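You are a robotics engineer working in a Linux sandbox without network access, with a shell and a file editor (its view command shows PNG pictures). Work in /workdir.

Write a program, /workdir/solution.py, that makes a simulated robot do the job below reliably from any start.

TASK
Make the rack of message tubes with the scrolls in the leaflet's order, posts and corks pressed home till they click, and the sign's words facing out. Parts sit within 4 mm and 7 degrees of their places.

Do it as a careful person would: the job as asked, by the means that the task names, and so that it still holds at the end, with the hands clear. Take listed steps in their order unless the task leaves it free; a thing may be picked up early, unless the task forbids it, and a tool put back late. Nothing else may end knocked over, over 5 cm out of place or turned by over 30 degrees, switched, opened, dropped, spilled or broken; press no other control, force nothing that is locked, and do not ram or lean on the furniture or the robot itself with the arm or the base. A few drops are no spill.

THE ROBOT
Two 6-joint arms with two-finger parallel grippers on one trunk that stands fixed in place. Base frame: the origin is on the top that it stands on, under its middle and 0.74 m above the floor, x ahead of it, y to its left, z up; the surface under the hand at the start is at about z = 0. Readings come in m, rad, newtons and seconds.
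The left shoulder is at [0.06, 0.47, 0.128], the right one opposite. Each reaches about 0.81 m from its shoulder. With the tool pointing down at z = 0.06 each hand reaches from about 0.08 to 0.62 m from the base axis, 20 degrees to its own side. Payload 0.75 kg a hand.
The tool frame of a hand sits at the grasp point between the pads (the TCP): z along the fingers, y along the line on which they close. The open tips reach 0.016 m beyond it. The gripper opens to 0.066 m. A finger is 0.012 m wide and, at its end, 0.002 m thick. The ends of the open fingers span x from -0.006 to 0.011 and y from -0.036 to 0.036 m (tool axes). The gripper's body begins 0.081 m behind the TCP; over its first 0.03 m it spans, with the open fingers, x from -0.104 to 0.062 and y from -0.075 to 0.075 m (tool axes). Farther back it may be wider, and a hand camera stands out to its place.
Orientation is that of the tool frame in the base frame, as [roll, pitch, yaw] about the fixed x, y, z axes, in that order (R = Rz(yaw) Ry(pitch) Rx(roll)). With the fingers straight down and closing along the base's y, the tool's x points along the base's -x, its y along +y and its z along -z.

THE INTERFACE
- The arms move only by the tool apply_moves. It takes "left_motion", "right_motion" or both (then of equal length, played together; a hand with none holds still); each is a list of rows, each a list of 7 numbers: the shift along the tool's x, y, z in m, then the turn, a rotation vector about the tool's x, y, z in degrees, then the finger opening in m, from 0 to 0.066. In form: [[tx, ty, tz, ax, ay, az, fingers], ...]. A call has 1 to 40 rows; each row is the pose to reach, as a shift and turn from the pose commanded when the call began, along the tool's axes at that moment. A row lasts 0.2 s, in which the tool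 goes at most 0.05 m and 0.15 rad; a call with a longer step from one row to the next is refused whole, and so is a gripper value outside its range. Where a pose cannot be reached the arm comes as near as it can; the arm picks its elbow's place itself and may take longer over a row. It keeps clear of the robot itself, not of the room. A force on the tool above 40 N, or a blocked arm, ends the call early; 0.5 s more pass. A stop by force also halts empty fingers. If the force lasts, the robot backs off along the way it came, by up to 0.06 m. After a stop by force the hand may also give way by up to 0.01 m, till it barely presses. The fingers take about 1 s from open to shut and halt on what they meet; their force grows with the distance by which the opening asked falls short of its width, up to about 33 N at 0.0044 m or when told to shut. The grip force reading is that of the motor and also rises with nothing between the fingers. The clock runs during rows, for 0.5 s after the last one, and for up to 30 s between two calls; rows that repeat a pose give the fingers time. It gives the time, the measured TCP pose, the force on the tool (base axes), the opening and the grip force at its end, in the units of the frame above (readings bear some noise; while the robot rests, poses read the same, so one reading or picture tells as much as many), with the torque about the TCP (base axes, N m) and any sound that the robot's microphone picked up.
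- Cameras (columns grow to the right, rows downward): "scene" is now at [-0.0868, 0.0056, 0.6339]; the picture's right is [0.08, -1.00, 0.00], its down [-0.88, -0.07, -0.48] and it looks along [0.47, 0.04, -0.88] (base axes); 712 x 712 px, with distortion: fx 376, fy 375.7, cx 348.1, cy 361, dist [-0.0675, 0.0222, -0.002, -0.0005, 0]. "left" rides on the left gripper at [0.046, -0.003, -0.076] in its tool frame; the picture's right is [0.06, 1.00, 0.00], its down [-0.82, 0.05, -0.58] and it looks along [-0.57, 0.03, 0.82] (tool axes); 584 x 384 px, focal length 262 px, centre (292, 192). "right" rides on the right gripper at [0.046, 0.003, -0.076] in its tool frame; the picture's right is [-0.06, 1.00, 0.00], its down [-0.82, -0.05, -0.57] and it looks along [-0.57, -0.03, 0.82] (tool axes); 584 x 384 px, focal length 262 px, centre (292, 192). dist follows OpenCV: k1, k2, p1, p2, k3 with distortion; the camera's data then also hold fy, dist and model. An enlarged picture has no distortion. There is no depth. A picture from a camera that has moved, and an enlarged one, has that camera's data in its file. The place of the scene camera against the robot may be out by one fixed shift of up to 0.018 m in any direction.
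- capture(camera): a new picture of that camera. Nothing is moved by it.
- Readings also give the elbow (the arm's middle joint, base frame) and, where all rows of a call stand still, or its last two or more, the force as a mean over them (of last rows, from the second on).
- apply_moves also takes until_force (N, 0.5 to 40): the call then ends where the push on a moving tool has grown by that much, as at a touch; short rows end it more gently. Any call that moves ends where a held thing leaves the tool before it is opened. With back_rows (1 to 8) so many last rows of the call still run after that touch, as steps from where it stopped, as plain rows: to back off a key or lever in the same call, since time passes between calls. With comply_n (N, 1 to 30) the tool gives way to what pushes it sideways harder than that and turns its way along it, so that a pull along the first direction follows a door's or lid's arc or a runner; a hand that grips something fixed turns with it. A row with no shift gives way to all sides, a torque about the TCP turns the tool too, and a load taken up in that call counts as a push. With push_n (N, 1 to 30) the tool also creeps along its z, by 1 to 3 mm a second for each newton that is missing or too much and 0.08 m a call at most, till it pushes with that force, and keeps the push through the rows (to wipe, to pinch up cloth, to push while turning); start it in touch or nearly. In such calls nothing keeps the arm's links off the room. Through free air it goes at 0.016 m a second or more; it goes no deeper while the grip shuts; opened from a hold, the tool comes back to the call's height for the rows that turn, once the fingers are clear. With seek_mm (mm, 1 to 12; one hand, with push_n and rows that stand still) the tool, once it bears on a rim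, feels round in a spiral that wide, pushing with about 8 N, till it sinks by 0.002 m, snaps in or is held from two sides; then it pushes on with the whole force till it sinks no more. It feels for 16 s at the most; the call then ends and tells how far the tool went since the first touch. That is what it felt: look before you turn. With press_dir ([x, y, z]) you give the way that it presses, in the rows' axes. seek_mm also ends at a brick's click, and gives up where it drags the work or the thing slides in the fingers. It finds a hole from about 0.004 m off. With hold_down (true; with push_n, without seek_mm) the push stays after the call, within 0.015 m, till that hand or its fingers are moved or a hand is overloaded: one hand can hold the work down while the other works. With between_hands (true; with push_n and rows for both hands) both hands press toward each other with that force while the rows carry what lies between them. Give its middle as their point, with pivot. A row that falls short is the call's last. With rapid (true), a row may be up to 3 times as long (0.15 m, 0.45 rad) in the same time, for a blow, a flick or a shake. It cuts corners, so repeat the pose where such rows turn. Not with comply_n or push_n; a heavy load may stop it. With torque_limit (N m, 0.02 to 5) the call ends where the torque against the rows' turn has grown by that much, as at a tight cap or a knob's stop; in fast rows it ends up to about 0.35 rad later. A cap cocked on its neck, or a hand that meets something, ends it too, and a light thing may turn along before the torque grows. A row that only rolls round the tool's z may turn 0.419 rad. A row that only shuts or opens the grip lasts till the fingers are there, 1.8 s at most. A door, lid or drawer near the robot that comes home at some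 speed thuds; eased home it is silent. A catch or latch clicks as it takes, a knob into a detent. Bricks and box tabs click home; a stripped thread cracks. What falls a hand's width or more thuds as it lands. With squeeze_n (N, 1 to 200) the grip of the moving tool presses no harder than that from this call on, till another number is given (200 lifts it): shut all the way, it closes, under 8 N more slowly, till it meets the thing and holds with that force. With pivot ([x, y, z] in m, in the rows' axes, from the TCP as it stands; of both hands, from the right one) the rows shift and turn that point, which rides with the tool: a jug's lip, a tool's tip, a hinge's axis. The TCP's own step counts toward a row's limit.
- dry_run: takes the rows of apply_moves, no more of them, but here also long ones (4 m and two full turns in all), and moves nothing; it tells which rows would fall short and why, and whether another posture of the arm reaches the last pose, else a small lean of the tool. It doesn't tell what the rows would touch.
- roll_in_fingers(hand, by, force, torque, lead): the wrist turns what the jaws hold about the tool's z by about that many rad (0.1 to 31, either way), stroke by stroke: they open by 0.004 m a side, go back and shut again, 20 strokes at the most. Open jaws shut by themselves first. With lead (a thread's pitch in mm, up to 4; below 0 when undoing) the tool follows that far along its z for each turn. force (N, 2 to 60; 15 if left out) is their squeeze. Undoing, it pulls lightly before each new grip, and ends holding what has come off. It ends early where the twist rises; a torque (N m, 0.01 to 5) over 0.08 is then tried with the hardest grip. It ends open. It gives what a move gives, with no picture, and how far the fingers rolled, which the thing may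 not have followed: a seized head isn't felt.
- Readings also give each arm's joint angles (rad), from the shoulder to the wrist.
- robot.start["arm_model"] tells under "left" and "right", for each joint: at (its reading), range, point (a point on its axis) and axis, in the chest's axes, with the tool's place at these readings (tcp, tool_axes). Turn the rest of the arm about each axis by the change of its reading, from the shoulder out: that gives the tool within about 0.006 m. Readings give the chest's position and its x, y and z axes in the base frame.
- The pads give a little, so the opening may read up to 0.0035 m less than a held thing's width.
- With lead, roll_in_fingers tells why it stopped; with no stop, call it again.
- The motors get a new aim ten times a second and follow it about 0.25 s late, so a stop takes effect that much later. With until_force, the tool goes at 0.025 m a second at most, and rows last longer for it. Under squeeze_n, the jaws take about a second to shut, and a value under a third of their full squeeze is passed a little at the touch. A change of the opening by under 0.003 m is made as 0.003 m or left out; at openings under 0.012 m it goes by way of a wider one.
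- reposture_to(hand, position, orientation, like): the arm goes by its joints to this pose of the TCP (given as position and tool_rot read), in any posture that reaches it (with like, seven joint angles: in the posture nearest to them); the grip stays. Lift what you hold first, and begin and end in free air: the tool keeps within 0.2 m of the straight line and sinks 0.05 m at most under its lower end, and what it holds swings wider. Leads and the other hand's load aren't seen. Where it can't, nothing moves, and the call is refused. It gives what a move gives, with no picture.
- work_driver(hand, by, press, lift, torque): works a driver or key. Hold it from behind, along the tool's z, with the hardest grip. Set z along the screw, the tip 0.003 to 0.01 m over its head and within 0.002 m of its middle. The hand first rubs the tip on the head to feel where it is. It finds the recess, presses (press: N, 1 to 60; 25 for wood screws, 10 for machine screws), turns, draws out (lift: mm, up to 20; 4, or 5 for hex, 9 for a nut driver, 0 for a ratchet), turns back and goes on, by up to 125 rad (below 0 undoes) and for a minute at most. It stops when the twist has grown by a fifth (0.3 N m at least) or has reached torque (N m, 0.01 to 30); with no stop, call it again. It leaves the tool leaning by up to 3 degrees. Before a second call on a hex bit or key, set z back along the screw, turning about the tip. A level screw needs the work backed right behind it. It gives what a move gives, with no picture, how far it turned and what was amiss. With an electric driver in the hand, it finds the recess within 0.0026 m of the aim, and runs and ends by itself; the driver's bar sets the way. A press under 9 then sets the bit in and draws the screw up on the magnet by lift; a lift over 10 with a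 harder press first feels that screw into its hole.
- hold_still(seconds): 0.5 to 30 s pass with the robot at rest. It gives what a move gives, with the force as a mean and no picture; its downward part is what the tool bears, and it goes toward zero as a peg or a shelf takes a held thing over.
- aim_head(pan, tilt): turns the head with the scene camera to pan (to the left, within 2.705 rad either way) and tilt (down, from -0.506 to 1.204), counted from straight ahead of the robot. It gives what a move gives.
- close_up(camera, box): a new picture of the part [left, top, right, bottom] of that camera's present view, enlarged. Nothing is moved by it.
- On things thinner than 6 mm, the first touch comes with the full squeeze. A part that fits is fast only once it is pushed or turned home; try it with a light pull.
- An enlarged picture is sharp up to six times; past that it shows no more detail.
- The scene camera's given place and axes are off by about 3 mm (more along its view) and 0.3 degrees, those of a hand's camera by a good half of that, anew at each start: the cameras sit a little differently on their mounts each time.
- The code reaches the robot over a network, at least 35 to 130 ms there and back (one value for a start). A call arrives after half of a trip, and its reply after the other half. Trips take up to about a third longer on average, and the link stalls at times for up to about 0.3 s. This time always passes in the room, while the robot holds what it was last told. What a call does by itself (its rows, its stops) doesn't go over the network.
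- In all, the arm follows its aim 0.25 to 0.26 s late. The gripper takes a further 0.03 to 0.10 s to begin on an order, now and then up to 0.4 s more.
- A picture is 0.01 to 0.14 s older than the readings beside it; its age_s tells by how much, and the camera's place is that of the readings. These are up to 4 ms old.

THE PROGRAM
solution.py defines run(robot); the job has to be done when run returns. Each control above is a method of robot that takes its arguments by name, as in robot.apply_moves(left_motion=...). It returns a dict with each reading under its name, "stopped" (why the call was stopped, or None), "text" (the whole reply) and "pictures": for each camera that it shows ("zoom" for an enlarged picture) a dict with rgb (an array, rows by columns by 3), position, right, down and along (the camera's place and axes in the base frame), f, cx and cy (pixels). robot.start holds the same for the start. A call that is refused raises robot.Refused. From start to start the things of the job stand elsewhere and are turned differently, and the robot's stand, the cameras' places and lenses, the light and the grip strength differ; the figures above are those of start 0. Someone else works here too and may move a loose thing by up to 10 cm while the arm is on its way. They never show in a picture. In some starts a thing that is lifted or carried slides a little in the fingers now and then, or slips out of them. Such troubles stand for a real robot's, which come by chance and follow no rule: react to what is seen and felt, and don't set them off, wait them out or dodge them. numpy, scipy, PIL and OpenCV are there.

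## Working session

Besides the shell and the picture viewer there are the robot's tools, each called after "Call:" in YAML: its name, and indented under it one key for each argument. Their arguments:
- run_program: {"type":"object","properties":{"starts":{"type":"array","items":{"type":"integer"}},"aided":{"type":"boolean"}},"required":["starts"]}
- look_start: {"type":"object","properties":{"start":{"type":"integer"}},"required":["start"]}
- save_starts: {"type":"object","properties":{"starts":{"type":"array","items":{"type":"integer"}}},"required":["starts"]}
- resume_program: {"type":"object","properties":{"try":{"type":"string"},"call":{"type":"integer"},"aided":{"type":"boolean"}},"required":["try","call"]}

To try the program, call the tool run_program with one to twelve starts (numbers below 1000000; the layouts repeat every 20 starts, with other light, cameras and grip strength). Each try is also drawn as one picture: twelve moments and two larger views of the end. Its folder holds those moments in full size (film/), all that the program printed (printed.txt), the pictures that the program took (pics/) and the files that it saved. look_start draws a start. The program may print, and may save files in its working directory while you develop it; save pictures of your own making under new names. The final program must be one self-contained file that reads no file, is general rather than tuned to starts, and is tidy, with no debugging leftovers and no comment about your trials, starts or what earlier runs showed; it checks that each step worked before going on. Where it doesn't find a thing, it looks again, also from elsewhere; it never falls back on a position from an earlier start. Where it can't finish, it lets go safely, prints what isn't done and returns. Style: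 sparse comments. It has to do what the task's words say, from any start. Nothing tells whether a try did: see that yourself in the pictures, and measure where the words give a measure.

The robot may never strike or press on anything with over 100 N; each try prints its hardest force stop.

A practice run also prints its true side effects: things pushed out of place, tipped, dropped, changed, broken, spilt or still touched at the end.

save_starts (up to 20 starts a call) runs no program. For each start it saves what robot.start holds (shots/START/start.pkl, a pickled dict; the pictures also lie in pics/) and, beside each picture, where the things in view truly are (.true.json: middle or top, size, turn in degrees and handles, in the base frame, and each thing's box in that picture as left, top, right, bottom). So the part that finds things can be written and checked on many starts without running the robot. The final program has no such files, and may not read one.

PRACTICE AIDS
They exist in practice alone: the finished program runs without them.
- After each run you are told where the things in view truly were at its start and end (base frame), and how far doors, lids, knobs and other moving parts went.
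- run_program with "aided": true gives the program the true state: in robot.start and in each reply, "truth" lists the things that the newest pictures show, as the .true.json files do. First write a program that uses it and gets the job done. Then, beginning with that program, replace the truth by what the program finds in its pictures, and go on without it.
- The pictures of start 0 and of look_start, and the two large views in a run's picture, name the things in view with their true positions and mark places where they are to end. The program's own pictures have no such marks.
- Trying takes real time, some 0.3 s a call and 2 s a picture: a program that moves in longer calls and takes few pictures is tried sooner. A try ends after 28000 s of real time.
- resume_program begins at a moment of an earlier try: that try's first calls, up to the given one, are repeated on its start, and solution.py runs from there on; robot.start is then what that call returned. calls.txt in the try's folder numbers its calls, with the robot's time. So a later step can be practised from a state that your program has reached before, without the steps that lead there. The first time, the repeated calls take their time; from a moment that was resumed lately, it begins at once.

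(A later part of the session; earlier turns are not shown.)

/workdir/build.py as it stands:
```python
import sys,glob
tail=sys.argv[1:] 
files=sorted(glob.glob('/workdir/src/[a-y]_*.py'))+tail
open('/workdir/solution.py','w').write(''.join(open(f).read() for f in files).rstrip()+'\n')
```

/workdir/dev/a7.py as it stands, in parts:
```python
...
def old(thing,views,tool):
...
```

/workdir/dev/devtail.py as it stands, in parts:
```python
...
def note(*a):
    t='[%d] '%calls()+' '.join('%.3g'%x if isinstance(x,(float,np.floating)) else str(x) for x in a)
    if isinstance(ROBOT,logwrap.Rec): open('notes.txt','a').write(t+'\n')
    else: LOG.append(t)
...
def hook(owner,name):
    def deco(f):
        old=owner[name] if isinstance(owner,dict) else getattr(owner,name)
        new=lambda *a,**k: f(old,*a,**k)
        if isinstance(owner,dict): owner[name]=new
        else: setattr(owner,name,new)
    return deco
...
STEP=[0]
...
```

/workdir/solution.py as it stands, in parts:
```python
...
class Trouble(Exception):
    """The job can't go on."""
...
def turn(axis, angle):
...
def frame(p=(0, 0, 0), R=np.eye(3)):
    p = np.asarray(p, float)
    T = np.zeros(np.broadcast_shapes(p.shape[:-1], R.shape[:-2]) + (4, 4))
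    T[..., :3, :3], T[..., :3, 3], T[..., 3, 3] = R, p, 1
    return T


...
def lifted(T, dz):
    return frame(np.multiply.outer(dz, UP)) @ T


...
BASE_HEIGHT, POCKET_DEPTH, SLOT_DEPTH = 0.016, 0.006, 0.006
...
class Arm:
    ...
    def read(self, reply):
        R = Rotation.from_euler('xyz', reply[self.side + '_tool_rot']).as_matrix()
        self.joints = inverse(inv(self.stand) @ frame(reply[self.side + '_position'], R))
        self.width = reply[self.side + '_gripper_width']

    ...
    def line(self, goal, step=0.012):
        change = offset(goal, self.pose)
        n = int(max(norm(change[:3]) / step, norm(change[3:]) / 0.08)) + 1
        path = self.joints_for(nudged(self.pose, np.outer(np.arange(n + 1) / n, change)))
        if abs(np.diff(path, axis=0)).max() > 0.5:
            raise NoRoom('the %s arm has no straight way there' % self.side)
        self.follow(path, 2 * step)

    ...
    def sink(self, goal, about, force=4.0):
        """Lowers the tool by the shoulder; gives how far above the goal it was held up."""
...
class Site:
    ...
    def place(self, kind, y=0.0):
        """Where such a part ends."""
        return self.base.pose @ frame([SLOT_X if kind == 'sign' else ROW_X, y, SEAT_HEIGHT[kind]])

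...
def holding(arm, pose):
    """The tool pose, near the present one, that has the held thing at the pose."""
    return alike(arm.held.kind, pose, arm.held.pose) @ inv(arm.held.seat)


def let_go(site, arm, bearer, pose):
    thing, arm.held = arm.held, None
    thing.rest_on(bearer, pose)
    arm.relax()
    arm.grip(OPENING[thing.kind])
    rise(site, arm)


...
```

```bash
cd /workdir; ls runs | tail -30; ls runs/083_start402 | grep state; cat src/b_things.py | head -120
```

```text
073_start311
073_start315
074_start15
074_start17
074_start3
074_start37
074_start6
074_start9
075_start311
076_start315
077_start315
078_start311
079_start315
080_start260
081_start17
081_start3
081_start6
081_start9
082_start400
082_start401
082_start402
082_start403
082_start404
082_start405
082_start406
082_start407
083_start402
084_start402
085_start402
086_start402
state00_9.pkl
state01_40.pkl
state02_83.pkl
state03_143.pkl
state04_143.pkl
state05_166.pkl
state06_193.pkl
state07_220.pkl
state08_247.pkl
state09_275.pkl
# ---------------------------------------------------------------- the things of the job

MAT_HALF, MAT_TOP = np.array([0.16, 0.40]), 0.010
GRID_PITCH, TABLE_END = 0.010, 0.605
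ROW_X, POCKETS, STUDS = 0.008, np.arange(2, -3, -1) * 0.040, (0.110, -0.110)
SLOT_X = -0.026
BASE_HEIGHT, POCKET_DEPTH, SLOT_DEPTH = 0.016, 0.006, 0.006
POST_BODY, SOCKET_RADIUS = 0.040, 0.0042

# A solid is (radius or box half sizes, bottom, top); a hole is (x, y, radius) in the top face.
SOLIDS = {
    'post': [(0.009, 0, POST_BODY), (0.004, POST_BODY, 0.050)],
    'tube': [(0.01275, 0, 0.085)],
    'cork': [(0.008, 0, 0.009), (0.0125, 0.009, 0.0205)],
    'scroll': [(0.0065, 0, 0.066)],
    'plate': [((0.022, 0.125), 0, 0.006)],
    'sign': [((0.0025, 0.040), 0, 0.030)],
    'base': [((0.036, 0.125), 0, BASE_HEIGHT)],
    'tube block': [((0.022, 0.125), 0, 0.016)],
    'scroll block': [((0.018, 0.115), 0, 0.022)],
    'leaflet': [((0.001, 0.2125), 0, 0.302)],
    'plate stand': [((0.015, 0.004), 0, 0.008)],
    'sign stand': [((0.012, 0.026), 0, 0.010)],
}
HOLES = {
    'plate': [(0, y, 0.0134) for y in POCKETS] + [(0, y, 0.005) for y in STUDS],
    'base': [(ROW_X, y, 0.0134) for y in POCKETS],
    'tube block': [(0, k * 0.050, 0.0135) for k in range(-2, 3)],
    'scroll block': [(0, k * 0.047, 0.0075) for k in range(-2, 3)],
}
TUBE_WALLS = [(0.01275, 0.002, 0.085), (0.010, 0.004, 0.085)]
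ROUND = ('post', 'tube', 'cork', 'scroll')
UNLIKE_ENDS, LONG = ('post', 'tube', 'cork'), ('post', 'tube', 'scroll')
# The turns that leave a thing's outline nearly as it was.
FLIPS = {kind: frame([0, 0, z], turn(0, np.pi))
         for kind, z in (('post', POST_BODY), ('tube', 0.085), ('cork', 0.0205), ('scroll', 0.066))}


class Thing:
    """A thing with its origin at its bottom; it moves along with its bearer, a hand or another thing."""
    surety, doubtful = 0.03, False

    def __init__(self, kind, pose, hue=None):
        self.kind, self.hue = kind, hue
        self.bearer, self.seat, self.riders = None, pose, []
        self.solids = SOLIDS[kind]
        self.length = self.solids[-1][2]
        self.radius = max(np.ravel(s[0])[0] for s in self.solids)

    @property
    def pose(self):
        return self.bearer.pose @ self.seat if self.bearer else self.seat

    @pose.setter
    def pose(self, T):
        self.seat = inv(self.bearer.pose) @ T if self.bearer else T

    def rest_on(self, bearer, pose):
        self.bearer = bearer
        self.pose = pose

    def at(self, x=0.0, y=0.0, z=0.0):
        return self.pose[:3] @ [x, y, z, 1]

    @property
    def middle(self):
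        return self.at(z=self.length / 2)

    @property
    def standing(self):
        return self.pose[2, 2] > 0.9

    @property
    def lying(self):
        return not self.bearer and abs(self.pose[2, 2]) < 0.9

    @property
    def propped(self):
        return self.kind in LONG and self.lying and self.middle[2] > MAT_TOP + self.radius + 0.004

    def hides(self, eye, points, grow=-0.0003):
        """Which of the points the thing hides from the eye."""
        back = inv(self.pose)
        P = carry(back, points)
        d = carry(back, eye[None]) - P
        d = np.where(abs(d) < 1e-9, 1e-9, d)
        hidden = np.zeros(len(P), bool)
        for size, bottom, top in self.solids:
            spans = [((bottom - grow - P[:, 2]) / d[:, 2], (top + grow - P[:, 2]) / d[:, 2])]
            if self.kind in ROUND:
                a = (d[:, :2] ** 2).sum(1)
                b = (d[:, :2] * P[:, :2]).sum(1) / a
                s = np.sqrt(np.maximum(b * b - ((P[:, :2] ** 2).sum(1) - (size + grow) ** 2) / a, 0))
                spans.append((-b - s, -b + s))
            else:
                spans += [((-h - grow - P[:, k]) / d[:, k], (h + grow - P[:, k]) / d[:, k])
                          for k, h in enumerate(size)]
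            spans = np.sort(spans, 1)
            hidden |= np.maximum(spans[:, 0].max(0), 0) < np.minimum(spans[:, 1].min(0), 1)
        return hidden

    def contour(self, eye, step=0.002):
        """The edges that show from the eye, in the thing's own frame."""
        e = carry(inv(self.pose), eye[None])[0]
        edges = [circle(*hole, self.length, step) for hole in HOLES.get(self.kind, [])]
        for size, bottom, top in TUBE_WALLS if self.kind == 'tube' else self.solids:
            if self.kind in ROUND:
                spread = np.arccos(min(1, size / (norm(e[:2]) + 1e-9)))
                sides = [size * np.array([np.cos(a), np.sin(a)])
                         for a in np.arctan2(e[1], e[0]) + np.array([-spread, spread])]
                edges += [circle(0, 0, size, z, step) for z in (bottom, top)]
            else:
                sides = lattice([-1, 1], [-1, 1]) * size
                edges += [rectangle(0, 0, *size, z, 2 * step) for z in (bottom, top)]
            edges += [segment((*p, bottom), (*p, top), step) for p in sides]
        if self.kind == 'post':
            edges.append(circle(0, 0, SOCKET_RADIUS, 0, step / 2))
        if self.kind == 'base':
            edges.append(rectangle(SLOT_X, 0, 0.00275, 0.0405, self.length, 2 * step))
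        edges = np.vstack(edges + [placed(t.seat, t.contour(eye, 2 * step)) for t in self.riders])
```

```bash
cd /workdir; cat > dev/tilttail.py <<'EOF'
DONE=set()
@hook(G,'seat_tube')
def _(old,site,arm,y):
    if y in DONE or STEP[0] not in (7,9,10): return old(site,arm,y)
    DONE.add(y)
    arm.line(holding(arm, lifted(site.place('tube', y), POCKET_DEPTH + 0.006)), 0.008)
    hole=site.place('plate',y)@frame([0,0,0.003])
    az={7:0.3,9:np.pi-0.4,10:np.pi/2}[STEP[0]]
    T=hole@frame(R=turn(2,az)@turn(1,0.2)@turn(2,-az))@inv(hole)
    arm.line(T@arm.pose,0.008)
    arm.sink(lifted(arm.pose,-0.008),np.zeros(3),2.0)
    note('FORCED LEAN')
    let_go(site, arm, site.base, site.place('tube', y))
@hook(G,'persist')
def _(old,*a):
    if STEP[0]>9: raise Trouble('enough')
    return old(*a)
EOF
rm dev/resume.txt; python3 build.py dev/devtail.py dev/tilttail.py; python3 -c "import ast;ast.parse(open('solution.py').read())"; cat dev/fin.py | head -40; cat dev/ends.py
```

```text
import pickle,glob,sys,re
for d in sorted(glob.glob('/workdir/runs/%s_start*'%sys.argv[1])):
    L=pickle.load(open(d+'/log.pkl','rb'))
    t=[e[2]['truth'] for e in L if e[2].get('truth')]
    if not t: print(d[-11:],'no truth'); continue
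    t0,t=t[0],t[-1]
    g=lambda k,f:[f(x) for x in t if k in x['name']]
    p=g('plate',lambda x:x['centre'])
    print(d[-11:],'plate',p,g('plate',lambda x:x['yaw']),'sign',g('sign',lambda x:(x['centre'],x['tilt'])),'tilt',max([0]+[x['tilt'] for x in t if 'sign' not in x['name']]),
      {k:sorted(set(g(k,lambda x:round(x['centre'][2]*1e3)))) for k in('post','tube','scroll','cork')})
import cv2,sys,glob,numpy as np
ims=[]
for d in sorted(glob.glob('/workdir/runs/%s_start*'%sys.argv[1])):
    z=sorted(glob.glob(d+'/pics/*_zoom.png'),key=lambda f:int(f.split('/')[-1].split('_')[0]))[-1]
    a=cv2.resize(cv2.imread(z)[130:580],(450,284),interpolation=cv2.INTER_AREA)
    f=cv2.imread(sorted(glob.glob(d+'/film/*.png'))[-1])[90:290,150:490]
    a=np.vstack([a,cv2.resize(f,(450,264),interpolation=cv2.INTER_CUBIC)])
    cv2.putText(a,d.split('start')[-1],(4,20),0,.7,(0,255,255),2); ims.append(a)
while len(ims)%4: ims.append(ims[0]*0)
cv2.imwrite('/workdir/v/a.png',np.vstack([np.hstack(ims[i:i+4]) for i in range(0,len(ims),4)]))
```

Call:
run_program:
  starts: [3,6,17]
  aided: true

```text
start 3: the program ran to its end; ended at 813 s after 533 calls; force stops 0; side effects: none; picture: runs/087_start3/film.png
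truly, at the start (base frame, m): rack top plate middle [0.27, 0.015, 0.021], turned -90.0 degrees; message tube middle [0.491, 0.413, 0.053], turned 81.0 degrees; pink message scroll middle [0.437, -0.292, 0.046], turned -90.0 degrees; message tube middle [0.584, 0.303, 0.012], turned 84.0 degrees; yellow message scroll middle [0.437, -0.151, 0.046], turned -90.0 degrees; message tube middle [0.325, 0.308, 0.053], turned -26.0 degrees; green message scroll middle [0.437, -0.339, 0.046], turned -90.0 degrees; message tube middle [0.49, 0.114, 0.053], turned -2.0 degrees; blue message scroll middle [0.437, -0.198, 0.046], turned -90.0 degrees; message tube middle [0.447, 0.119, 0.053], turned -109.0 degrees; purple message scroll middle [0.437, -0.245, 0.046], turned -90.0 degrees; rack sign middle [0.27, -0.225, 0.025], turned -90.0 degrees; rack post middle [0.214, 0.102, 0.019], turned -5.0 degrees; rack post middle [0.237, 0.319, 0.019], turned -140.0 degrees; cork stopper middle [0.346, 0.376, 0.021], turned -38.0 degrees; cork stopper middle [0.392, 0.29, 0.021], turned 95.0 degrees
truly, at the end (base frame, m): rack top plate middle [0.387, 0.016, 0.069], turned -90.0 degrees; message tube middle [0.386, 0.016, 0.063], turned 52.0 degrees; pink message scroll middle [0.437, -0.292, 0.046], turned -90.0 degrees; message tube middle [0.386, 0.097, 0.063], turned -110.0 degrees; yellow message scroll middle [0.437, -0.151, 0.046], turned -90.0 degrees; message tube middle [0.387, -0.064, 0.063], turned -56.0 degrees; green message scroll middle [0.437, -0.339, 0.046], turned -90.0 degrees; message tube middle [0.386, 0.057, 0.063], turned -22.0 degrees; blue message scroll middle [0.437, -0.198, 0.046], turned -90.0 degrees; message tube middle [0.388, -0.024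, 0.063], turned -127.0 degrees; purple message scroll middle [0.437, -0.245, 0.046], turned -90.0 degrees; rack sign middle [0.27, -0.225, 0.025], turned -90.0 degrees; rack post middle [0.387, 0.126, 0.051], turned -93.0 degrees; rack post middle [0.388, -0.094, 0.051], turned 66.0 degrees; cork stopper middle [0.346, 0.376, 0.021], turned -38.0 degrees; cork stopper middle [0.392, 0.29, 0.021], turned 95.0 degrees
setback: the tube is not where it was
setback: the tube is not where it was
setback: the fingers met something above the tube
not done: enough; still to mount: 5 x scroll, 5 x cork, 1 x sign

start 6: the program ran to its end; ended at 511 s after 359 calls; force stops 0; side effects: none; picture: runs/087_start6/film.png
truly, at the start (base frame, m): rack top plate middle [0.27, 0.015, 0.021], turned -90.0 degrees; message tube middle [0.336, 0.277, 0.053], turned -102.0 degrees; pink message scroll middle [0.437, -0.292, 0.046], turned -90.0 degrees; message tube middle [0.412, 0.465, 0.012], turned -5.0 degrees; yellow message scroll middle [0.437, -0.151, 0.046], turned -90.0 degrees; message tube middle [0.519, 0.317, 0.053], turned -158.0 degrees; green message scroll middle [0.437, -0.339, 0.046], turned -90.0 degrees; message tube middle [0.493, 0.193, 0.053], turned -62.0 degrees; blue message scroll middle [0.437, -0.198, 0.046], turned -90.0 degrees; message tube middle [0.458, -0.016, 0.053], turned 51.0 degrees; purple message scroll middle [0.437, -0.245, 0.046], turned -90.0 degrees; rack sign middle [0.27, -0.225, 0.025], turned -90.0 degrees; rack post middle [0.184, -0.057, 0.009], turned -178.0 degrees; rack post middle [0.179, 0.008, 0.009], turned 44.0 degrees; cork stopper middle [0.508, 0.264, 0.021], turned -102.0 degrees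; cork stopper middle [0.337, 0.432, 0.013], turned -180.0 degrees
truly, at the end (base frame, m): rack top plate middle [0.387, 0.017, 0.069], turned -89.0 degrees; message tube middle [0.387, 0.017, 0.063], turned -131.0 degrees; pink message scroll middle [0.437, -0.292, 0.046], turned -90.0 degrees; message tube middle [0.386, 0.098, 0.063], turned 150.0 degrees; yellow message scroll middle [0.437, -0.151, 0.046], turned -90.0 degrees; message tube middle [0.388, -0.022, 0.063], turned 171.0 degrees; green message scroll middle [0.437, -0.339, 0.046], turned -90.0 degrees; message tube middle [0.388, 0.057, 0.063], turned -91.0 degrees; blue message scroll middle [0.437, -0.198, 0.046], turned -90.0 degrees; message tube middle [0.388, -0.063, 0.063], turned 52.0 degrees; purple message scroll middle [0.437, -0.245, 0.046], turned -90.0 degrees; rack sign middle [0.27, -0.225, 0.025], turned -90.0 degrees; rack post middle [0.389, -0.093, 0.051], turned 25.0 degrees; rack post middle [0.387, 0.127, 0.051], turned 36.0 degrees; cork stopper middle [0.508, 0.264, 0.021], turned -102.0 degrees; cork stopper middle [0.337, 0.432, 0.013], turned -180.0 degrees
not done: enough; still to mount: 5 x scroll, 5 x cork, 1 x sign

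start 17: the program ran to its end; ended at 546 s after 368 calls; force stops 0; side effects: none; picture: runs/087_start17/film.png
truly, at the start (base frame, m): rack top plate middle [0.27, 0.015, 0.021], turned -90.0 degrees; message tube middle [0.527, 0.468, 0.012], turned 176.0 degrees; pink message scroll middle [0.437, -0.292, 0.046], turned -90.0 degrees; message tube middle [0.434, 0.468, 0.012], turned 0.0 degrees; yellow message scroll middle [0.437, -0.151, 0.046], turned -90.0 degrees; message tube middle [0.344, 0.413, 0.053], turned -117.0 degrees; green message scroll middle [0.437, -0.339, 0.046], turned -90.0 degrees; message tube middle [0.399, 0.225, 0.053], turned -113.0 degrees; blue message scroll middle [0.437, -0.198, 0.046], turned -90.0 degrees; message tube middle [0.487, 0.146, 0.053], turned -147.0 degrees; purple message scroll middle [0.437, -0.245, 0.046], turned -90.0 degrees; rack sign middle [0.27, -0.225, 0.025], turned -90.0 degrees; rack post middle [0.187, 0.097, 0.013], turned 118.0 degrees; rack post middle [0.212, 0.297, 0.019], turned 161.0 degrees; cork stopper middle [0.385, 0.303, 0.021], turned 20.0 degrees; cork stopper middle [0.52, 0.294, 0.021], turned 70.0 degrees
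truly, at the end (base frame, m): rack top plate middle [0.389, 0.019, 0.069], turned -88.0 degrees; message tube middle [0.388, 0.06, 0.063], turned -64.0 degrees; pink message scroll middle [0.437, -0.292, 0.046], turned -90.0 degrees; message tube middle [0.387, 0.1, 0.063], turned -173.0 degrees; yellow message scroll middle [0.437, -0.151, 0.046], turned -90.0 degrees; message tube middle [0.389, 0.018, 0.063], turned -156.0 degrees; green message scroll middle [0.437, -0.339, 0.046], turned -90.0 degrees; message tube middle [0.39, -0.022, 0.063], turned -132.0 degrees; blue message scroll middle [0.437, -0.198, 0.046], turned -90.0 degrees; message tube middle [0.391, -0.061, 0.063], turned -165.0 degrees; purple message scroll middle [0.437, -0.245, 0.046], turned -90.0 degrees; rack sign middle [0.27, -0.225, 0.025], turned -90.0 degrees; rack post middle [0.391, -0.091, 0.051], turned -162.0 degrees; rack post middle [0.386, 0.129, 0.051], turned 4.0 degrees; cork stopper middle [0.385, 0.303, 0.021], turned 20.0 degrees; cork stopper middle [0.52, 0.294, 0.021], turned 70.0 degrees
not done: enough; still to mount: 5 x scroll, 5 x cork, 1 x sign
```

```bash
cd /workdir; for s in 3 6 17; do echo == $s; grep -E "STEP|FORCED|INSPECT|SETBACK|LETGO|RECOVER" runs/087_start$s/notes.txt | sed -n '/STEP 5/,$p' | cut -c1-110; done
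```

```text
== 3
[171] STEP 5 tube -0.08
[192] LETGO tube [-0.   0.1  0.1]
[197] INSPECT tube 1 0.117
[197] STEP 6 tube -0.04
[220] FORCED LEAN
[220] LETGO tube [-6.8 -2.2  5.6]
[225] INSPECT tube 1 9.45
[225] RECOVER
[230] INSPECT tube 1 10.7
[243] LETGO tube [0.1 0.1 0.7]
[248] INSPECT tube 1 -0.045
[248] STEP 7 tube 0
[273] LETGO tube [-0.5  0.5 -0.3]
[278] INSPECT tube 1 -0.116
[278] STEP 8 tube 0.04
[282] SETBACK the tube is not where it was
[282] RECOVER
[345] FORCED LEAN
[345] LETGO tube [ 7.2 -1.9  4.5]
[350] INSPECT tube 1 8.55
[350] RECOVER
[355] INSPECT tube 1 8.5
[366] LETGO tube [-0.1  0.3  0.4]
[371] INSPECT tube 1 0.276
[371] STEP 9 tube 0.08
[375] SETBACK the tube is not where it was
[375] RECOVER
[416] SETBACK the fingers met something above the tube
[416] RECOVER
[476] LETGO tube [ 0.   0.  -0.6]
[502] FORCED LEAN
[502] LETGO tube [-1.6 -7.3  7.5]
[507] INSPECT tube 1 11.1
[507] RECOVER
[513] INSPECT tube 1 9.16
[524] LETGO tube [-0.4  0.5 -0.7]
[529] INSPECT tube 1 0.293
[529] RECOVER
== 6
[150] STEP 5 tube -0.08
[174] LETGO tube [-0.8  0.7  0.2]
[179] INSPECT tube 1 0.777
[179] STEP 6 tube -0.04
[203] FORCED LEAN
[203] LETGO tube [-8.  -2.6  6.4]
[208] INSPECT tube 1 10
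[208] RECOVER
[213] INSPECT tube 1 10.5
[224] LETGO tube [0.4 0.2 1. ]
[229] INSPECT tube 1 0.518
[229] STEP 7 tube 0
[254] LETGO tube [-0.9  0.7 -0.1]
[259] INSPECT tube 1 0.774
[259] STEP 8 tube 0.04
[281] FORCED LEAN
[281] LETGO tube [ 6.1 -2.5  5.3]
[286] INSPECT tube 1 9.16
[286] RECOVER
[291] INSPECT tube 1 9
[302] LETGO tube [-0.4  0.2 -0.1]
[307] INSPECT tube 1 0.692
[307] STEP 9 tube 0.08
[329] FORCED LEAN
[329] LETGO tube [-2.  -7.   5.8]
[334] INSPECT tube 1 9.53
[334] RECOVER
[339] INSPECT tube 1 9.06
[350] LETGO tube [-0.6  0.8 -0.3]
[355] INSPECT tube 1 0.0704
[355] RECOVER
== 17
[166] STEP 5 tube -0.08
[187] LETGO tube [ 0.  -0.7 -0.2]
[192] INSPECT tube 1 -0.066
[192] STEP 6 tube -0.04
[216] FORCED LEAN
[216] LETGO tube [-7.  -1.4  5.1]
[221] INSPECT tube 1 9.47
[221] RECOVER
[226] INSPECT tube 1 10.5
[237] LETGO tube [0.4 0.3 0.6]
[242] INSPECT tube 1 -0.181
[242] STEP 7 tube 0
[262] LETGO tube [-0.5  1.  -0.4]
[267] INSPECT tube 1 0.0979
[267] STEP 8 tube 0.04
[290] FORCED LEAN
[290] LETGO tube [ 4.1 -3.6  5.7]
[295] INSPECT tube 1 9.14
[295] RECOVER
[300] INSPECT tube 1 9.18
[311] LETGO tube [-0.6 -0.6  0.6]
[316] INSPECT tube 1 -0.0945
[316] STEP 9 tube 0.08
[338] FORCED LEAN
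[338] LETGO tube [-3.1 -7.4  5.1]
[343] INSPECT tube 1 10.2
[343] RECOVER
[348] INSPECT tube 1 9.62
[359] LETGO tube [ 0.  -0.1  0. ]
[364] INSPECT tube 1 0.302
[364] RECOVER
```

```bash
cd /workdir; sed -n '/STEP 8/,$p' runs/087_start3/notes.txt | grep -vE "peck|sink" | cut -c1-200 | head -90
```

```text
[278] STEP 8 tube 0.04
[278] PLAN tube cost 7.19 left from [219.8 286.8  11.6] up -0.0 pitch 120 (array([-78.7, 326.8,  22.7]), 0) cpu 1.6
[282]   fit tube r7 [ 2.   0.9  0.2 -0.  -0.1 -3.8] 0.295 unlocated
[282]   fit tube r7 [ 3.8  0.8 -0.3  0.   0.  -5.1] 0.268 unlocated
[282] ENDS tube up -0.0 0.159 0.279 
[282] SETBACK the tube is not where it was
[282] RECOVER
[284]   grip 43.2 43.2
[321]   fit base r5 [-0.4 -0.1  0.5 -0.7  5.  -0.1] 0.819 
[321]   fit tube block r5 [-0.2 -0.5  0.4 -1.4 -2.3 -1.5] 0.754 
[321]   fit scroll block r5 [ 0.1 -0.  -0.1  0.5 -1.   0.8] 0.879 
[321]   fit sign r5 [ 0.  -0.1  0.2 -0.1  0.3 -0.6] 0.828 
[321]   fit cork r5 [-0.1 -0.3  0.3  0.2 -0.5  0. ] 0.717 
[321]   fit cork r5 [-0.1 -0.3  0.2  0.6 -0.6  0. ] 0.762 
[321]   fit cork r5 [-0.1 -0.3  0.1  0.7 -0.8  0. ] 0.768 
[321]   fit cork r5 [-0.3 -0.3  0.3  0.2 -1.1 -0. ] 0.805 
[321]   fit cork r5 [0.1 0.1 0.2 1.1 0.1 0. ] 0.819 
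[321]   fit tube r4 [-0.1 -0.   0.1 -0.   0.6 -0. ] 0.54 
[321]   fit tube r4 [ 1.5  0.3  0.1 -0.1  1.2 -0. ] 0.474 
[321] ENDS tube up 1.0 0.1 0.166 
[321]   fit tube r4 [ 1.6 -0.1  0.5 -0.3 -2.5  2. ] 0.353 
[321]   fit tube r4 [ 3.7 -0.3  0.4 -0.1 -0.4  3.8] 0.342 
[321] ENDS tube up 0.0 0 0.103 
[321] SURVEY c[ 17 177  21]:1.35 c[-19 361  20]:1.33 c[131   8  20]:1.33 c[ 27 275  20]:1.31 c[   2 -409   11]:1.23 t[125  99  53]:0.95 t[223 287  11]:0.87
[321] PLAN tube cost 0.781 left from [125.   98.9  52.7] up 1.0 pitch 22 goal cpu 0.2
[326]   fit tube r7 [-0.5  1.1 -0.1  1.2 -2.9 -0. ] 0.598 
[326]   fit tube r7 [-0.2  0.8  1.   3.5  0.3 -0. ] 0.528 
[326] ENDS tube up 1.0 0.166 0.17 
[330]   grip 0 24
[335]   fit tube r4 [ 0.7 -1.2  0.7 -5.7  1.9  0.1] 0.499 
[335]   fit tube r12 [ 0.  -0.  -0.   0.3  0.5 -0. ] 0.5 
[335]   fit tube r12 [ 0.7 -0.7  2.  15.  -5.2 -0.2] 0.362 
[335]   fit tube r12 [ 0.3 -0.3 -5.7 26.2 25.4 -0.5] 0.372 
[335]   fit tube r12 [ -2.6   4.6  -1.1 175.7 102.8  -3.4] 0.506 
[335]   fit tube r12 [ -0.9   2.   -0.2 191.7 100.9  -1.7] 0.361 
[335]   fit tube r12 [ -2.8   6.    3.  140.1  62.7   0.7] 0.39 
[335]   fit tube r12 [   3.1   -5.1   -0.9 -166.7  -94.3    3.7] 0.482 
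[335]   fit tube r12 [   1.9   -3.3   -9.1 -120.6  -67.6    2.8] 0.312 
[335]   fit tube r12 [   4.2   -7.    -5.1 -137.4  -68.8    4.6] 0.365 
[335]   fit tube r12 [ -2.9   5.2  -1.1 136.8  80.4  -2.9] 0.252 
[335]   fit tube r12 [  0.2  -0.2  -8.9 160.7  84.7   0.2] 0.235 
[335]   fit tube r12 [-2.   4.3 -9.3 90.2 45.4  0.9] 0.225 
[335]   fit tube r12 [ 3.  -3.3  4.9  9.3  0.3 -2. ] 0.261 
[335]   fit tube r12 [ 0.5  0.7 -6.1  7.9  0.2 -1.7] 0.263 
[335]   fit tube r12 [  6.1 -10.5  -4.2 -17.5  -8.6   0.9] 0.211 
[335]   fit tube r12 [  0.4  -7.6   7.4 -88.  -31.2 -16. ] 0.16 
[335]   fit tube r12 [ -3.1  -1.3  14.2 -96.6 -33.2 -18.6] 0.234 
[335]   fit tube r12 [  -1.1   -6.6   11.7 -104.6  -30.7  -24.8] 0.205 
[335]   fit tube r12 [   2.    -4.6    4.1 -130.6  -67.4   10.6] 0.215 
[335]   fit tube r12 [   0.1   -1.6  -11.  -197.8 -124.8   -4.2] 0.226 
[335]   fit tube r12 [  4.5  -9.1  -3.9 -75.2 -38.9   6. ] 0.234 
[335]   fit tube r12 [ 0.  -0.  -0.   0.3  0.5 -0. ] 0.5 
[335]   fit tube r12 [ 0.3 -0.2  1.8  2.2  3.  -0. ] 0.441 
[335] ENDS tube up 1.0 0.17 0.159 
[335]   fit base r5 [ 0.3  0.1  0.6 -0.9  3.2 -0.2] 0.699 
[335] ENTER tube left tilt 21
[339] ENTERED 1
[345] FORCED LEAN
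[345] LETGO tube [ 7.2 -1.9  4.5]
[347]   grip 35 34.8
[350]   fit base r5 [ 0.3  0.   0.2  0.6 -2.8  1.3] 0.665 
[350]   fit tube r8 [ -3.3   0.2   3.3 -14.3 -72.4  -0.1] 0.348 
[350]   fit tube r6 [  0.1   0.2   0.3 -21.7 -25.8   3. ] 0.227 
[350]   fit tube r6 [   0.4    0.2    2.1  -28.1 -105.1    8.1] 0.225 
[350]   fit tube r6 [-0.4  0.4  0.9 69.1  6.4 -7.3] 0.233 
[350]   fit tube r6 [  0.2   0.3  -0.2  75.7 -55.4  -3.8] 0.197 
[350]   fit tube r6 [ -0.1   0.3   0.3  64.1 -89.1  12.7] 0.347 
[350]   fit tube r6 [ -0.   -0.   -0.4  44.3 -47.9  13.9] 0.152 
[350]   fit tube r6 [ -0.7  -0.2  -2.3  42.5 -65.3  10.8] 0.559 
[350]   fit tube r6 [ -0.9  -0.1  -2.  135.1  35.5  20.8] 0.551 
[350]   fit tube r6 [ -0.7  -0.1  -2.3 -54.1 -26.   -7.8] 0.557 
[350]   fit tube r6 [ -0.6  -0.1  -2.3 -53.1 110.4 -15.2] 0.557 
[350]   fit tube r6 [  -0.6   -0.7    0.1 -128.9  -46.6  -17.8] 0.307 
[350]   fit tube r6 [  0.6   0.2   1.3 -71.2  59.7  -2.4] 0.19 
[350]   fit tube r6 [ -0.3  -0.8   2.7  -2.4 -43.4  -6.2] 0.192 
[350]   fit tube r6 [  0.2   0.2   1.8  95.9 -23.1  -6.5] 0.184 
[350]   fit tube r6 [ -0.7  -0.7  -0.1 -85.4 -38.8   4.4] 0.248 
[350]   fit tube r6 [ -0.   -0.2   1.4  17.4 -28.1  -9.2] 0.184 
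[350] INSPECT tube 1 8.55
[350] RECOVER
[355]   fit base r5 [ 0.2  0.  -0.1 -0.  -2.3 -0.4] 0.77 
[355]   fit tube r8 [ -1.6   1.   -0.4 -39.1 -39.1  -0.1] 0.448 
[355]   fit tube r6 [  0.1   0.7   1.4 -40.7   1.7   5.6] 0.311 
[355]   fit tube r6 [  0.3   0.6   3.1 -44.5 -82.7  12.8] 0.312 
[355]   fit tube r6 [ -0.6   1.   -2.7  53.  -90.8   4. ] 0.341 
[355]   fit tube r6 [  0.1   0.2   1.5  54.  -33.   -4.1] 0.326 
[355]   fit tube r6 [  0.    0.2   0.6  64.9 -81.2  11.6] 0.45 
[355]   fit tube r6 [ -0.    0.3   0.4  97.8 -37.8  11.2] 0.248 
[355]   fit tube r6 [ -0.6  -0.1  -2.8  42.8 -68.8  11.2] 0.668 
[355]   fit tube r6 [ -0.6  -0.2  -2.7 139.3  31.6  22.4] 0.671 
```

```bash
cd /workdir; sed -n '/STEP 9/,$p' runs/087_start3/notes.txt | grep -vE "peck|r12 |r6 |cork|block" | cut -c1-200 | head -60; ls runs/087_start3/o0*.jpg | tr '\n' ' ' | sed 's/runs.087_start3.//g'
```

```text
[371] STEP 9 tube 0.08
[371] PLAN tube cost 7.38 left from [222.7 287.2  11.4] up 0.0 pitch 120 (array([-78.7, 326.8,  22.7]), 0) cpu 1.6
[375]   fit tube r7 [ 2.2  7.6  0.  -0.1  0.1 20.6] 0.141 unlocated
[375]   fit tube r7 [ 3.1  7.4  0.  -0.1  0.1 23.3] 0.137 unlocated
[375] ENDS tube up 0.0 0.103 0.0989 
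[375] SETBACK the tube is not where it was
[375] RECOVER
[377]   grip 43.2 43.2
[405]   fit base r5 [ 0.1  0.1 -0.1 -2.  -6.  -0.7] 0.768 
[405]   fit sign r5 [ 0.   0.1 -0.1  0.9  0.7  3.6] 0.865 
[405]   fit tube r4 [ 0.7  1.  -0.1  0.1  1.3 -0.5] 0.374 
[405]   fit tube r4 [  3.6   0.4  -0.1  -0.1  -1.2 -15.2] 0.346 
[405] ENDS tube up -0.0 0 0.0938 
[405] SURVEY c[ 16 177  21]:1.35 c[-19 361  20]:1.33 c[131   8  20]:1.33 c[ 27 275  20]:1.31 c[   2 -409   11]:1.23 t[310 293  13]:0.81
[405] PLAN tube cost 23.6 left from [310.3 293.1  12.6] up -0.0 pitch 120 (array([-121.2,  253.2,   22.7]), 0) cpu 1.6
[410]   fit tube r7 [ 2.6 -1.1 -0.  -0.  -0.1 -9.6] 0.448 unlocated
[410]   fit tube r7 [ 4.2 -1.6 -0.5 -0.1 -1.2 -8.6] 0.421 unlocated
[410] ENDS tube up -0.0 0.0938 0.107 
[410]   fit tube r2 [-0.4  0.4  0.6 -0.2 -1.4  2.6] 0.421 unlocated
[410]   fit tube r2 [ 0.5  0.3  0.6 -0.2 -1.9  2.8] 0.407 unlocated
[410] ENDS tube up 0.0 0.1 0.107 
[416]   sink 4 [ 0.8  1.7  3.2 -1.7 -3.7  5.5] push 9.4 snap
[416] SETBACK the fingers met something above the tube
[416] RECOVER
[418]   grip 46.8 46.4
[455]   fit base r5 [ 0.1 -0.1  0.  -2.  -2.4 -2.2] 0.838 
[455]   fit sign r5 [ 0.   0.1  0.1 -0.2  0.3 -1.7] 0.77 
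[455]   fit tube r5 [-2.7  0.5 -0.1  0.2  1.6  3.1] 0.373 
[455] SURVEY c[ 17 177  21]:1.35 c[-19 361  21]:1.33 c[131   8  20]:1.33 c[ 27 275  20]:1.31 c[   2 -410   11]:1.23 t[310 293  13]:0.81
[455] PLAN tube cost 14.1 left from [309.9 292.8  13. ] up 0.0 pitch 120 (array([-121.2,  253.2,   22.7]), 0) cpu 1.6
[460]   fit tube r7 [ 1.6  0.5  0.8 -0.1 -1.1 -0.7] 0.446 unlocated
[460]   fit tube r7 [ 3.4  0.3  0.8 -0.2 -1.7  0.1] 0.401 unlocated
[460] ENDS tube up 0.0 0.107 0.123 
[468]   sink 6 [-0.   1.1  1.8  2.5 -2.4  2.3] push 8.2 snap
[469]   grip 0 24
[474]   fit tube r4 [ 0.6  1.   2.1 -4.9  2.8  1.4] 0.353 
[476]   sink 1 [-0.3  1.1  3.4 10.2 -1.3  2.2] push 2.2 snap
[476] LETGO tube [ 0.   0.  -0.6]
[478]   grip 35 34.8
[479] PLAN tube cost 3.68 left from [-100.3  291.1   22.8] up 0.0 pitch 52 goal cpu 1.3
[483]   fit tube r7 [-2.2  0.6 -0.1 -0.6  0.3  6.1] 0.545 
[483]   fit tube r7 [-1.1  2.5  0.2 -0.8  0.5  5.1] 0.442 
[483] ENDS tube up -0.0 0.123 0.183 
[486]   sink 1 [-1.5 -0.3 -1.1 -4.4  8.6 -0.7] push -3.8 snap
[487]   grip 0 24.8
[492]   fit tube r4 [-0.5  0.5  0.4  5.  18.6 -0.1] 0.525 unlocated
[492] ENDS tube up 1.0 0.183 0.0889 
[492]   fit base r5 [ 0.1  0.1 -0.3  1.  -2.6  3.2] 0.663 unlocated
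[492] ENTER tube left tilt 52
[497]   sink 2 [-0.6  0.1 -1.  -3.7  9.1  2.7] push 1.6 snap
[497] ENTERED 1
[502]   sink 3 [-1.2  0.8  0.7 -1.5 15.7  4.1] push 2.8 snap
[502] FORCED LEAN
[502] LETGO tube [-1.6 -7.3  7.5]
[504]   grip 35 35.2
[507]   fit base r5 [-0.1  0.  -0.3  0.6 -1.7 -0.1] 0.606 unlocated
[507]   fit tube r8 [ -1.1   2.9   3.7 -86.5 -16.   -0.2] 0.319 unlocated
[507] INSPECT tube 1 11.1
[507] RECOVER
[509]   grip 43.2 43.2
o0040s.jpg o0045.jpg o0054.jpg o0054s.jpg o0064.jpg o0073.jpg o0073s.jpg o0089.jpg o0098.jpg o0098s.jpg o0107.jpg o0116.jpg o0116s.jpg o0128.jpg o0137.jpg o0137s.jpg o0152.jpg o0161.jpg o0161s.jpg o0171.jpg o0171s.jpg o0175.jpg o0184.jpg o0184s.jpg o0197.jpg o0197s.jpg o0201.jpg o0210.jpg o0210s.jpg o0225.jpg o0225s.jpg o0230s.jpg o0233.jpg o0248.jpg o0248s.jpg o0252.jpg o0261.jpg o0261s.jpg o0278.jpg o0278s.jpg o0282.jpg o0321s.jpg o0326.jpg o0335.jpg o0335s.jpg o0350.jpg o0350s.jpg o0355s.jpg o0358.jpg o0371.jpg o0371s.jpg o0375.jpg o0405s.jpg o0410.jpg o0410s.jpg o0455s.jpg o0460.jpg o0474.jpg o0474s.jpg o0483.jpg o0492.jpg o0492s.jpg o0507.jpg o0507s.jpg o0513s.jpg o0516.jpg o0529.jpg o0529s.jpg 
```

```bash
cd /workdir; python3 -c "
import cv2,numpy as np
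ims=[cv2.resize(cv2.imread('runs/087_start3/o%04d.jpg'%k),(876,576)) for k in (282,375,410,460)]
cv2.imwrite('v/a.png',np.vstack([np.hstack(ims[:2]),np.hstack(ims[2:])]))"; grep -n "def enough" -A8 src/*.py; grep -n "def watch" -A25 src/g_site.py
```

```text
src/d_find.py:250:def enough(thing, level):
src/d_find.py-251-    return level * (GLASS_SHARE if thing.kind == 'tube' else 1)
src/d_find.py-252-
src/d_find.py-253-
src/d_find.py-254-def refit(thing, views, others, prior, reach):
src/d_find.py-255-    """Fits the thing and gives its support. Depth is unsure, so a part that comes out under the floor is raised."""
src/d_find.py-256-    fit(thing, views, others, prior, reach)
src/d_find.py-257-    borne_out, corners = support(thing, views, others), carry(thing.pose, thing.corners())
src/d_find.py-258-    if thing.kind in ROUND:
90:    def watch(self, *things):
91-        """Views of the things by the camera of the hand that is out, and last a close one by the scene camera."""
92-        views = [arm.look(self.things) for arm in self.arms if not arm.parked]
93-        points = np.vstack([carry(t.pose, t.corners()) for t in things])
94-        view = View(self.zoom(points.mean(0) + 1.12 * (points - points.mean(0)), self.eye), self.eye)
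95-        for arm in self.arms:
96-            arm.mask(view, body=True)
97-        return views + [view]
98-
99-    def panorama(self):
100-        (x0, y0), (x1, y1) = WORK_AREA
101-        strips = [lattice([x0, x1], [y], [0, 0.04]) for y in np.linspace(y0, y1, 7)[1::2]]
102-        pictures = [self.zoom(np.vstack([s, s + [0, 0.06, 0], s - [0, 0.06, 0]]), self.eye) for s in strips]
103-        self.scene = View(stitch(pictures, np.median([p['f'] for p in pictures])), self.eye)
104-        return self.scene
105-
106-    def tour(self, arm):
107-        """Views by a hand's camera, from other places at each survey."""
108-        views = []
109-        shift = np.sin(self.surveys * np.array([2.4, 1.3, 4.1, 0.9])) * [0.04, 0.06, 0.5, 0.1]
110-        for x, y, azimuth, tilt in TOUR + shift:
111-            joints = arm.joints_for(frame([x, y * arm.sign, 0.21], pointing(azimuth * arm.sign, tilt)))
112-            if arm.reaches(joints):
113-                self.travel(arm, joints)
114-                arm.play([arm.aim])
115-                views.append(arm.look(self.things, wide=True))
```

View /workdir/v/a.png

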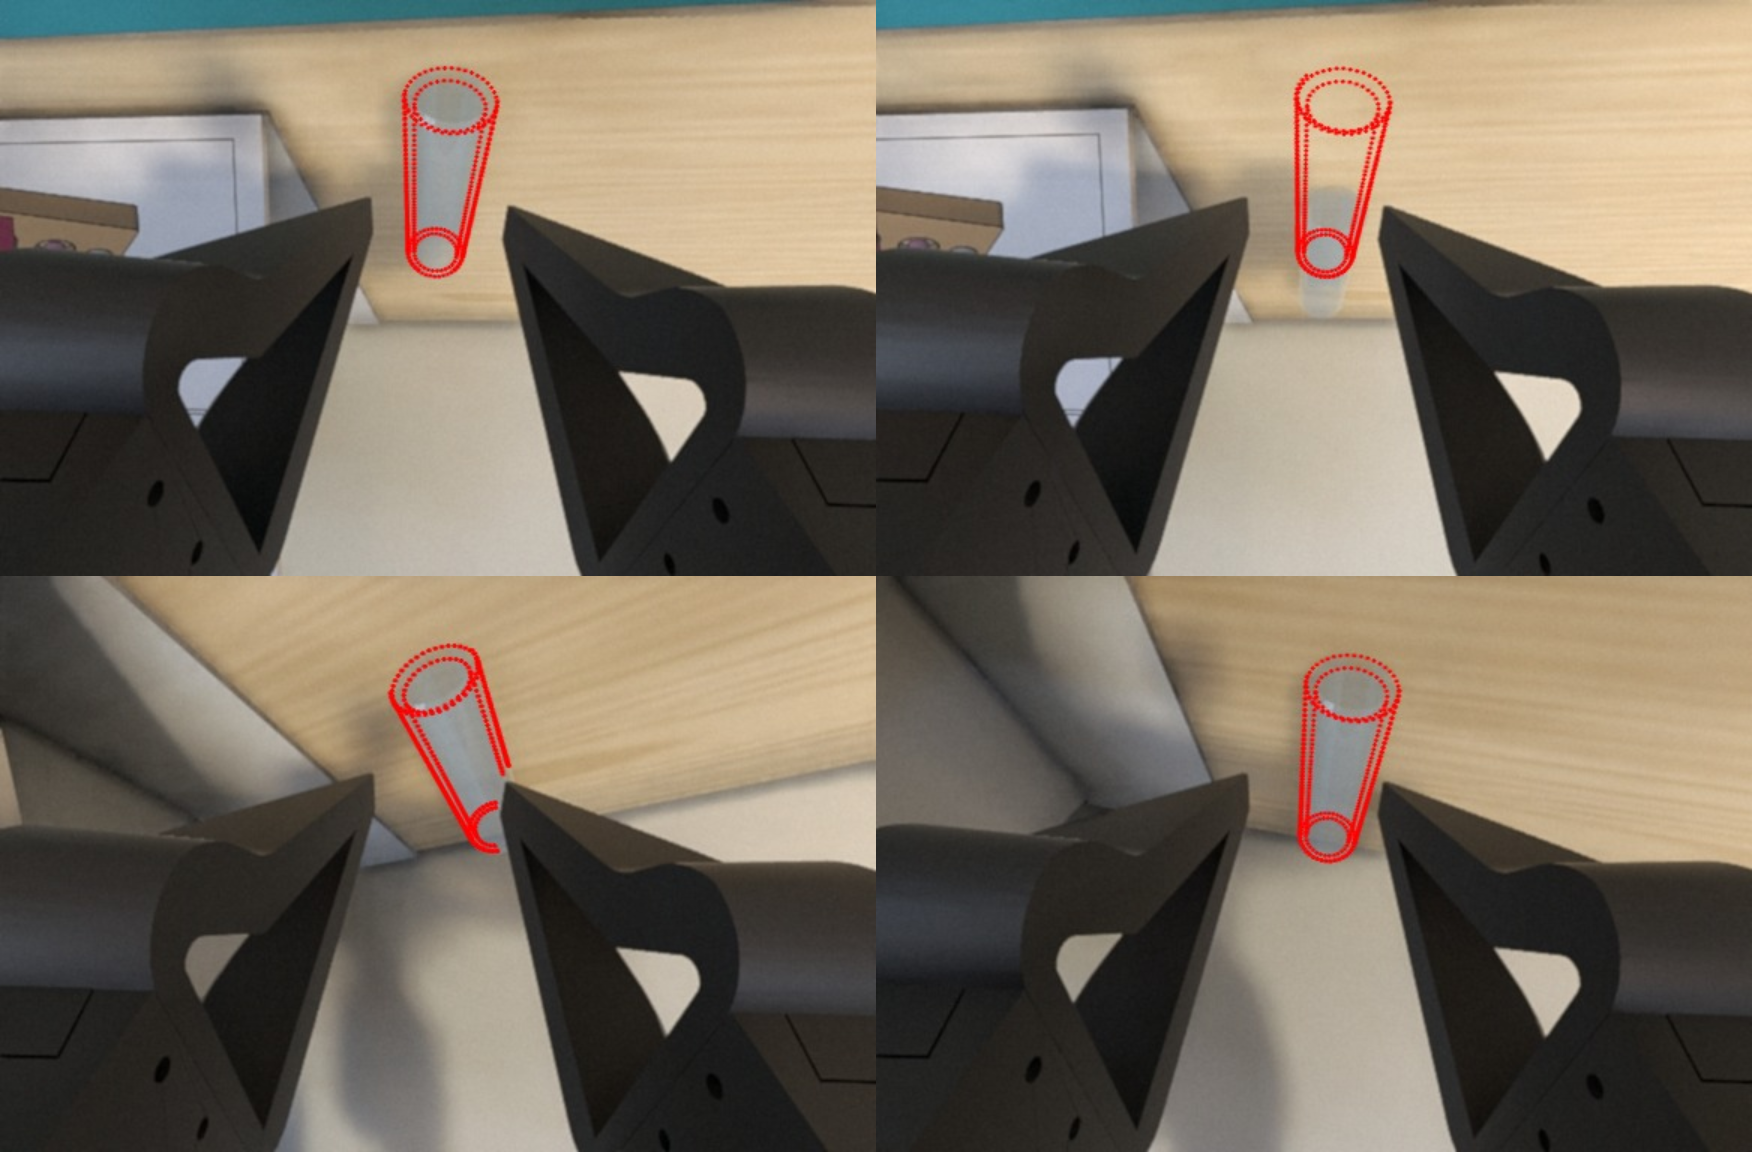

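```bash
cd /workdir; cat dev/logwrap.py | head -80; cat dev/c4.py; cat dev/last.py; grep -n GLASS_SHARE src/*.py; ls runs/087_start3 | grep state
```

```text
import pickle,glob,cv2,numpy as np
class Rec:
    def __init__(s,robot):
        s.r=robot; s.start=robot.start; s.Refused=robot.Refused; s.log=[('start',{},s.strip(robot.start))]; s.truth=robot.start.get('truth')
    def strip(s,r):
        return {a:(b if a!='pictures' else {c:{x:y for x,y in p.items() if x!='rgb'} for c,p in b.items()}) for a,b in r.items() if a!='truth' or r['pictures']}
    def __getattr__(s,n):
        def f(**k):
            r=getattr(s.r,n)(**k); s.log.append((n,k,s.strip(r))); s.truth=r.get('truth'); return r
        return f
    def save(s): pickle.dump(s.log,open('log.pkl','wb'))
class Done(Exception): pass
class Replay:
    class Refused(Exception): pass
    def __init__(s,d,stop=None):
        s.d=d; s.log=pickle.load(open(d+'/log.pkl','rb')); s.i=0; s.stop=stop; s.num=dict(zip([i for i,l in enumerate(s.log) if l[2]['pictures']],sorted({int(f.split('/')[-1].split('_')[0]) for f in glob.glob(d+'/pics/*.png')}))); s.start=s.get(0); s.truth=s.start.get('truth')
    def get(s,i):
        r=dict(s.log[i][2]); r['pictures']={c:dict(p,rgb=cv2.imread('%s/pics/%03d_%s.png'%(s.d,s.num[i],c))[:,:,::-1].copy()) for c,p in r['pictures'].items()}
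        return r
    def __getattr__(s,n):
        def f(**k):
            s.i+=1
            if s.i>=len(s.log) or s.i==s.stop or s.log[s.i][0]!=n: raise Done((s.i,n))
            r=s.get(s.i); s.truth=r.get('truth',s.truth); return r
        return f
    def save(s): pass
def draw(v,P,col=(255,0,0),img=None,k=1):
    img=cv2.resize(v.rgb,None,fx=k,fy=k,interpolation=cv2.INTER_CUBIC) if img is None else img
    for u in (v.project(P[:,:3])+.5)*k-.5:
        if abs(u).max()<5000: cv2.circle(img,tuple((u*8).astype(int)),6,col,-1,cv2.LINE_AA,3)
    return img
def show(ims,cols,name='/workdir/v/a.png'):
    h=max(i.shape[0] for i in ims);w=max(i.shape[1] for i in ims)
    W=np.zeros((h*((len(ims)+cols-1)//cols),w*cols,3),'u1')
    for k,i in enumerate(ims): W[k//cols*h:k//cols*h+i.shape[0],k%cols*w:k%cols*w+i.shape[1]]=i
    cv2.imwrite(name,W[:,:,::-1])
import io
def dumps(obj,G):
    class P(pickle.Pickler):
        def persistent_id(s,o):
            if isinstance(o,type) and G.get(o.__name__) is o and o.__name__ in ('Site','Thing','Arm','View','Space','Link'): return o.__name__
        def reducer_override(s,o):
            if type(o).__name__ in ('Site','Thing','Arm','View','Space','Link'): return _new,(type(o),),o.__dict__
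            return NotImplemented
    f=io.BytesIO(); P(f).dump(obj); return f.getvalue()
def _new(c): return c.__new__(c)
def loads(b,G):
    class U(pickle.Unpickler):
        def persistent_load(s,n): return G[n]
    return U(io.BytesIO(b)).load()
import sys; sys.path.insert(0,'/workdir/dev')
exec(open('/workdir/solution.py').read())
import collections
L=logwrap.loads(open('/workdir/dev/looks.pkl','rb').read(),G)
rng=np.random.default_rng(0); C=collections.Counter()
for run,i,pic,pose,free,things in L:
    v=View(pic,pose); v.free=free.astype('f4')
    for k,sg in enumerate((0,.001,.004,.004)):
        x=rng.normal(size=6)*np.r_[sg,sg,sg/3,[sg]*3]; v.pose=nudged(pose,x); spread=inv(weights([.0007+sg/2]*3,[.002+sg/2]*3))
        info=v.locate(spread,things); how='narrow'
        if info is None: info=v.locate(spread+inv(weights([0.004]*3,[0.008]*3)),things,(12,6,3)); how='wide'
        e=norm(offset(v.pose,pose)[:3])*1e3
        res='none' if info is None else 'ok' if e<2.5 else 'WRONG'
        C[sg,how,res]+=1
        if res=='WRONG': print(run,i,sg,how,offset(v.pose,pose)*1e3)
for k in sorted(C): print(k,C[k])
import cv2,sys,glob,numpy as np
d='/workdir/runs/%s_start%s'%tuple(sys.argv[1].split('/'))
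fs=sorted(glob.glob(d+'/pics/*.png'),key=lambda f:int(f.split('/')[-1].split('_')[0]))
print(' '.join(f.split('/')[-1][:-4].replace('_zoom','z').replace('_left','l').replace('_right','r') for f in fs if int(f.split('/')[-1].split('_')[0])>=int(sys.argv[2])))
src/d_find.py:12:GLASS_SHARE = 0.78
src/d_find.py:251:    return level * (GLASS_SHARE if thing.kind == 'tube' else 1)
state00_9.pkl
state01_40.pkl
state02_85.pkl
state03_148.pkl
state04_148.pkl
state05_171.pkl
state06_197.pkl
state07_248.pkl
state08_278.pkl
state09_371.pkl
```

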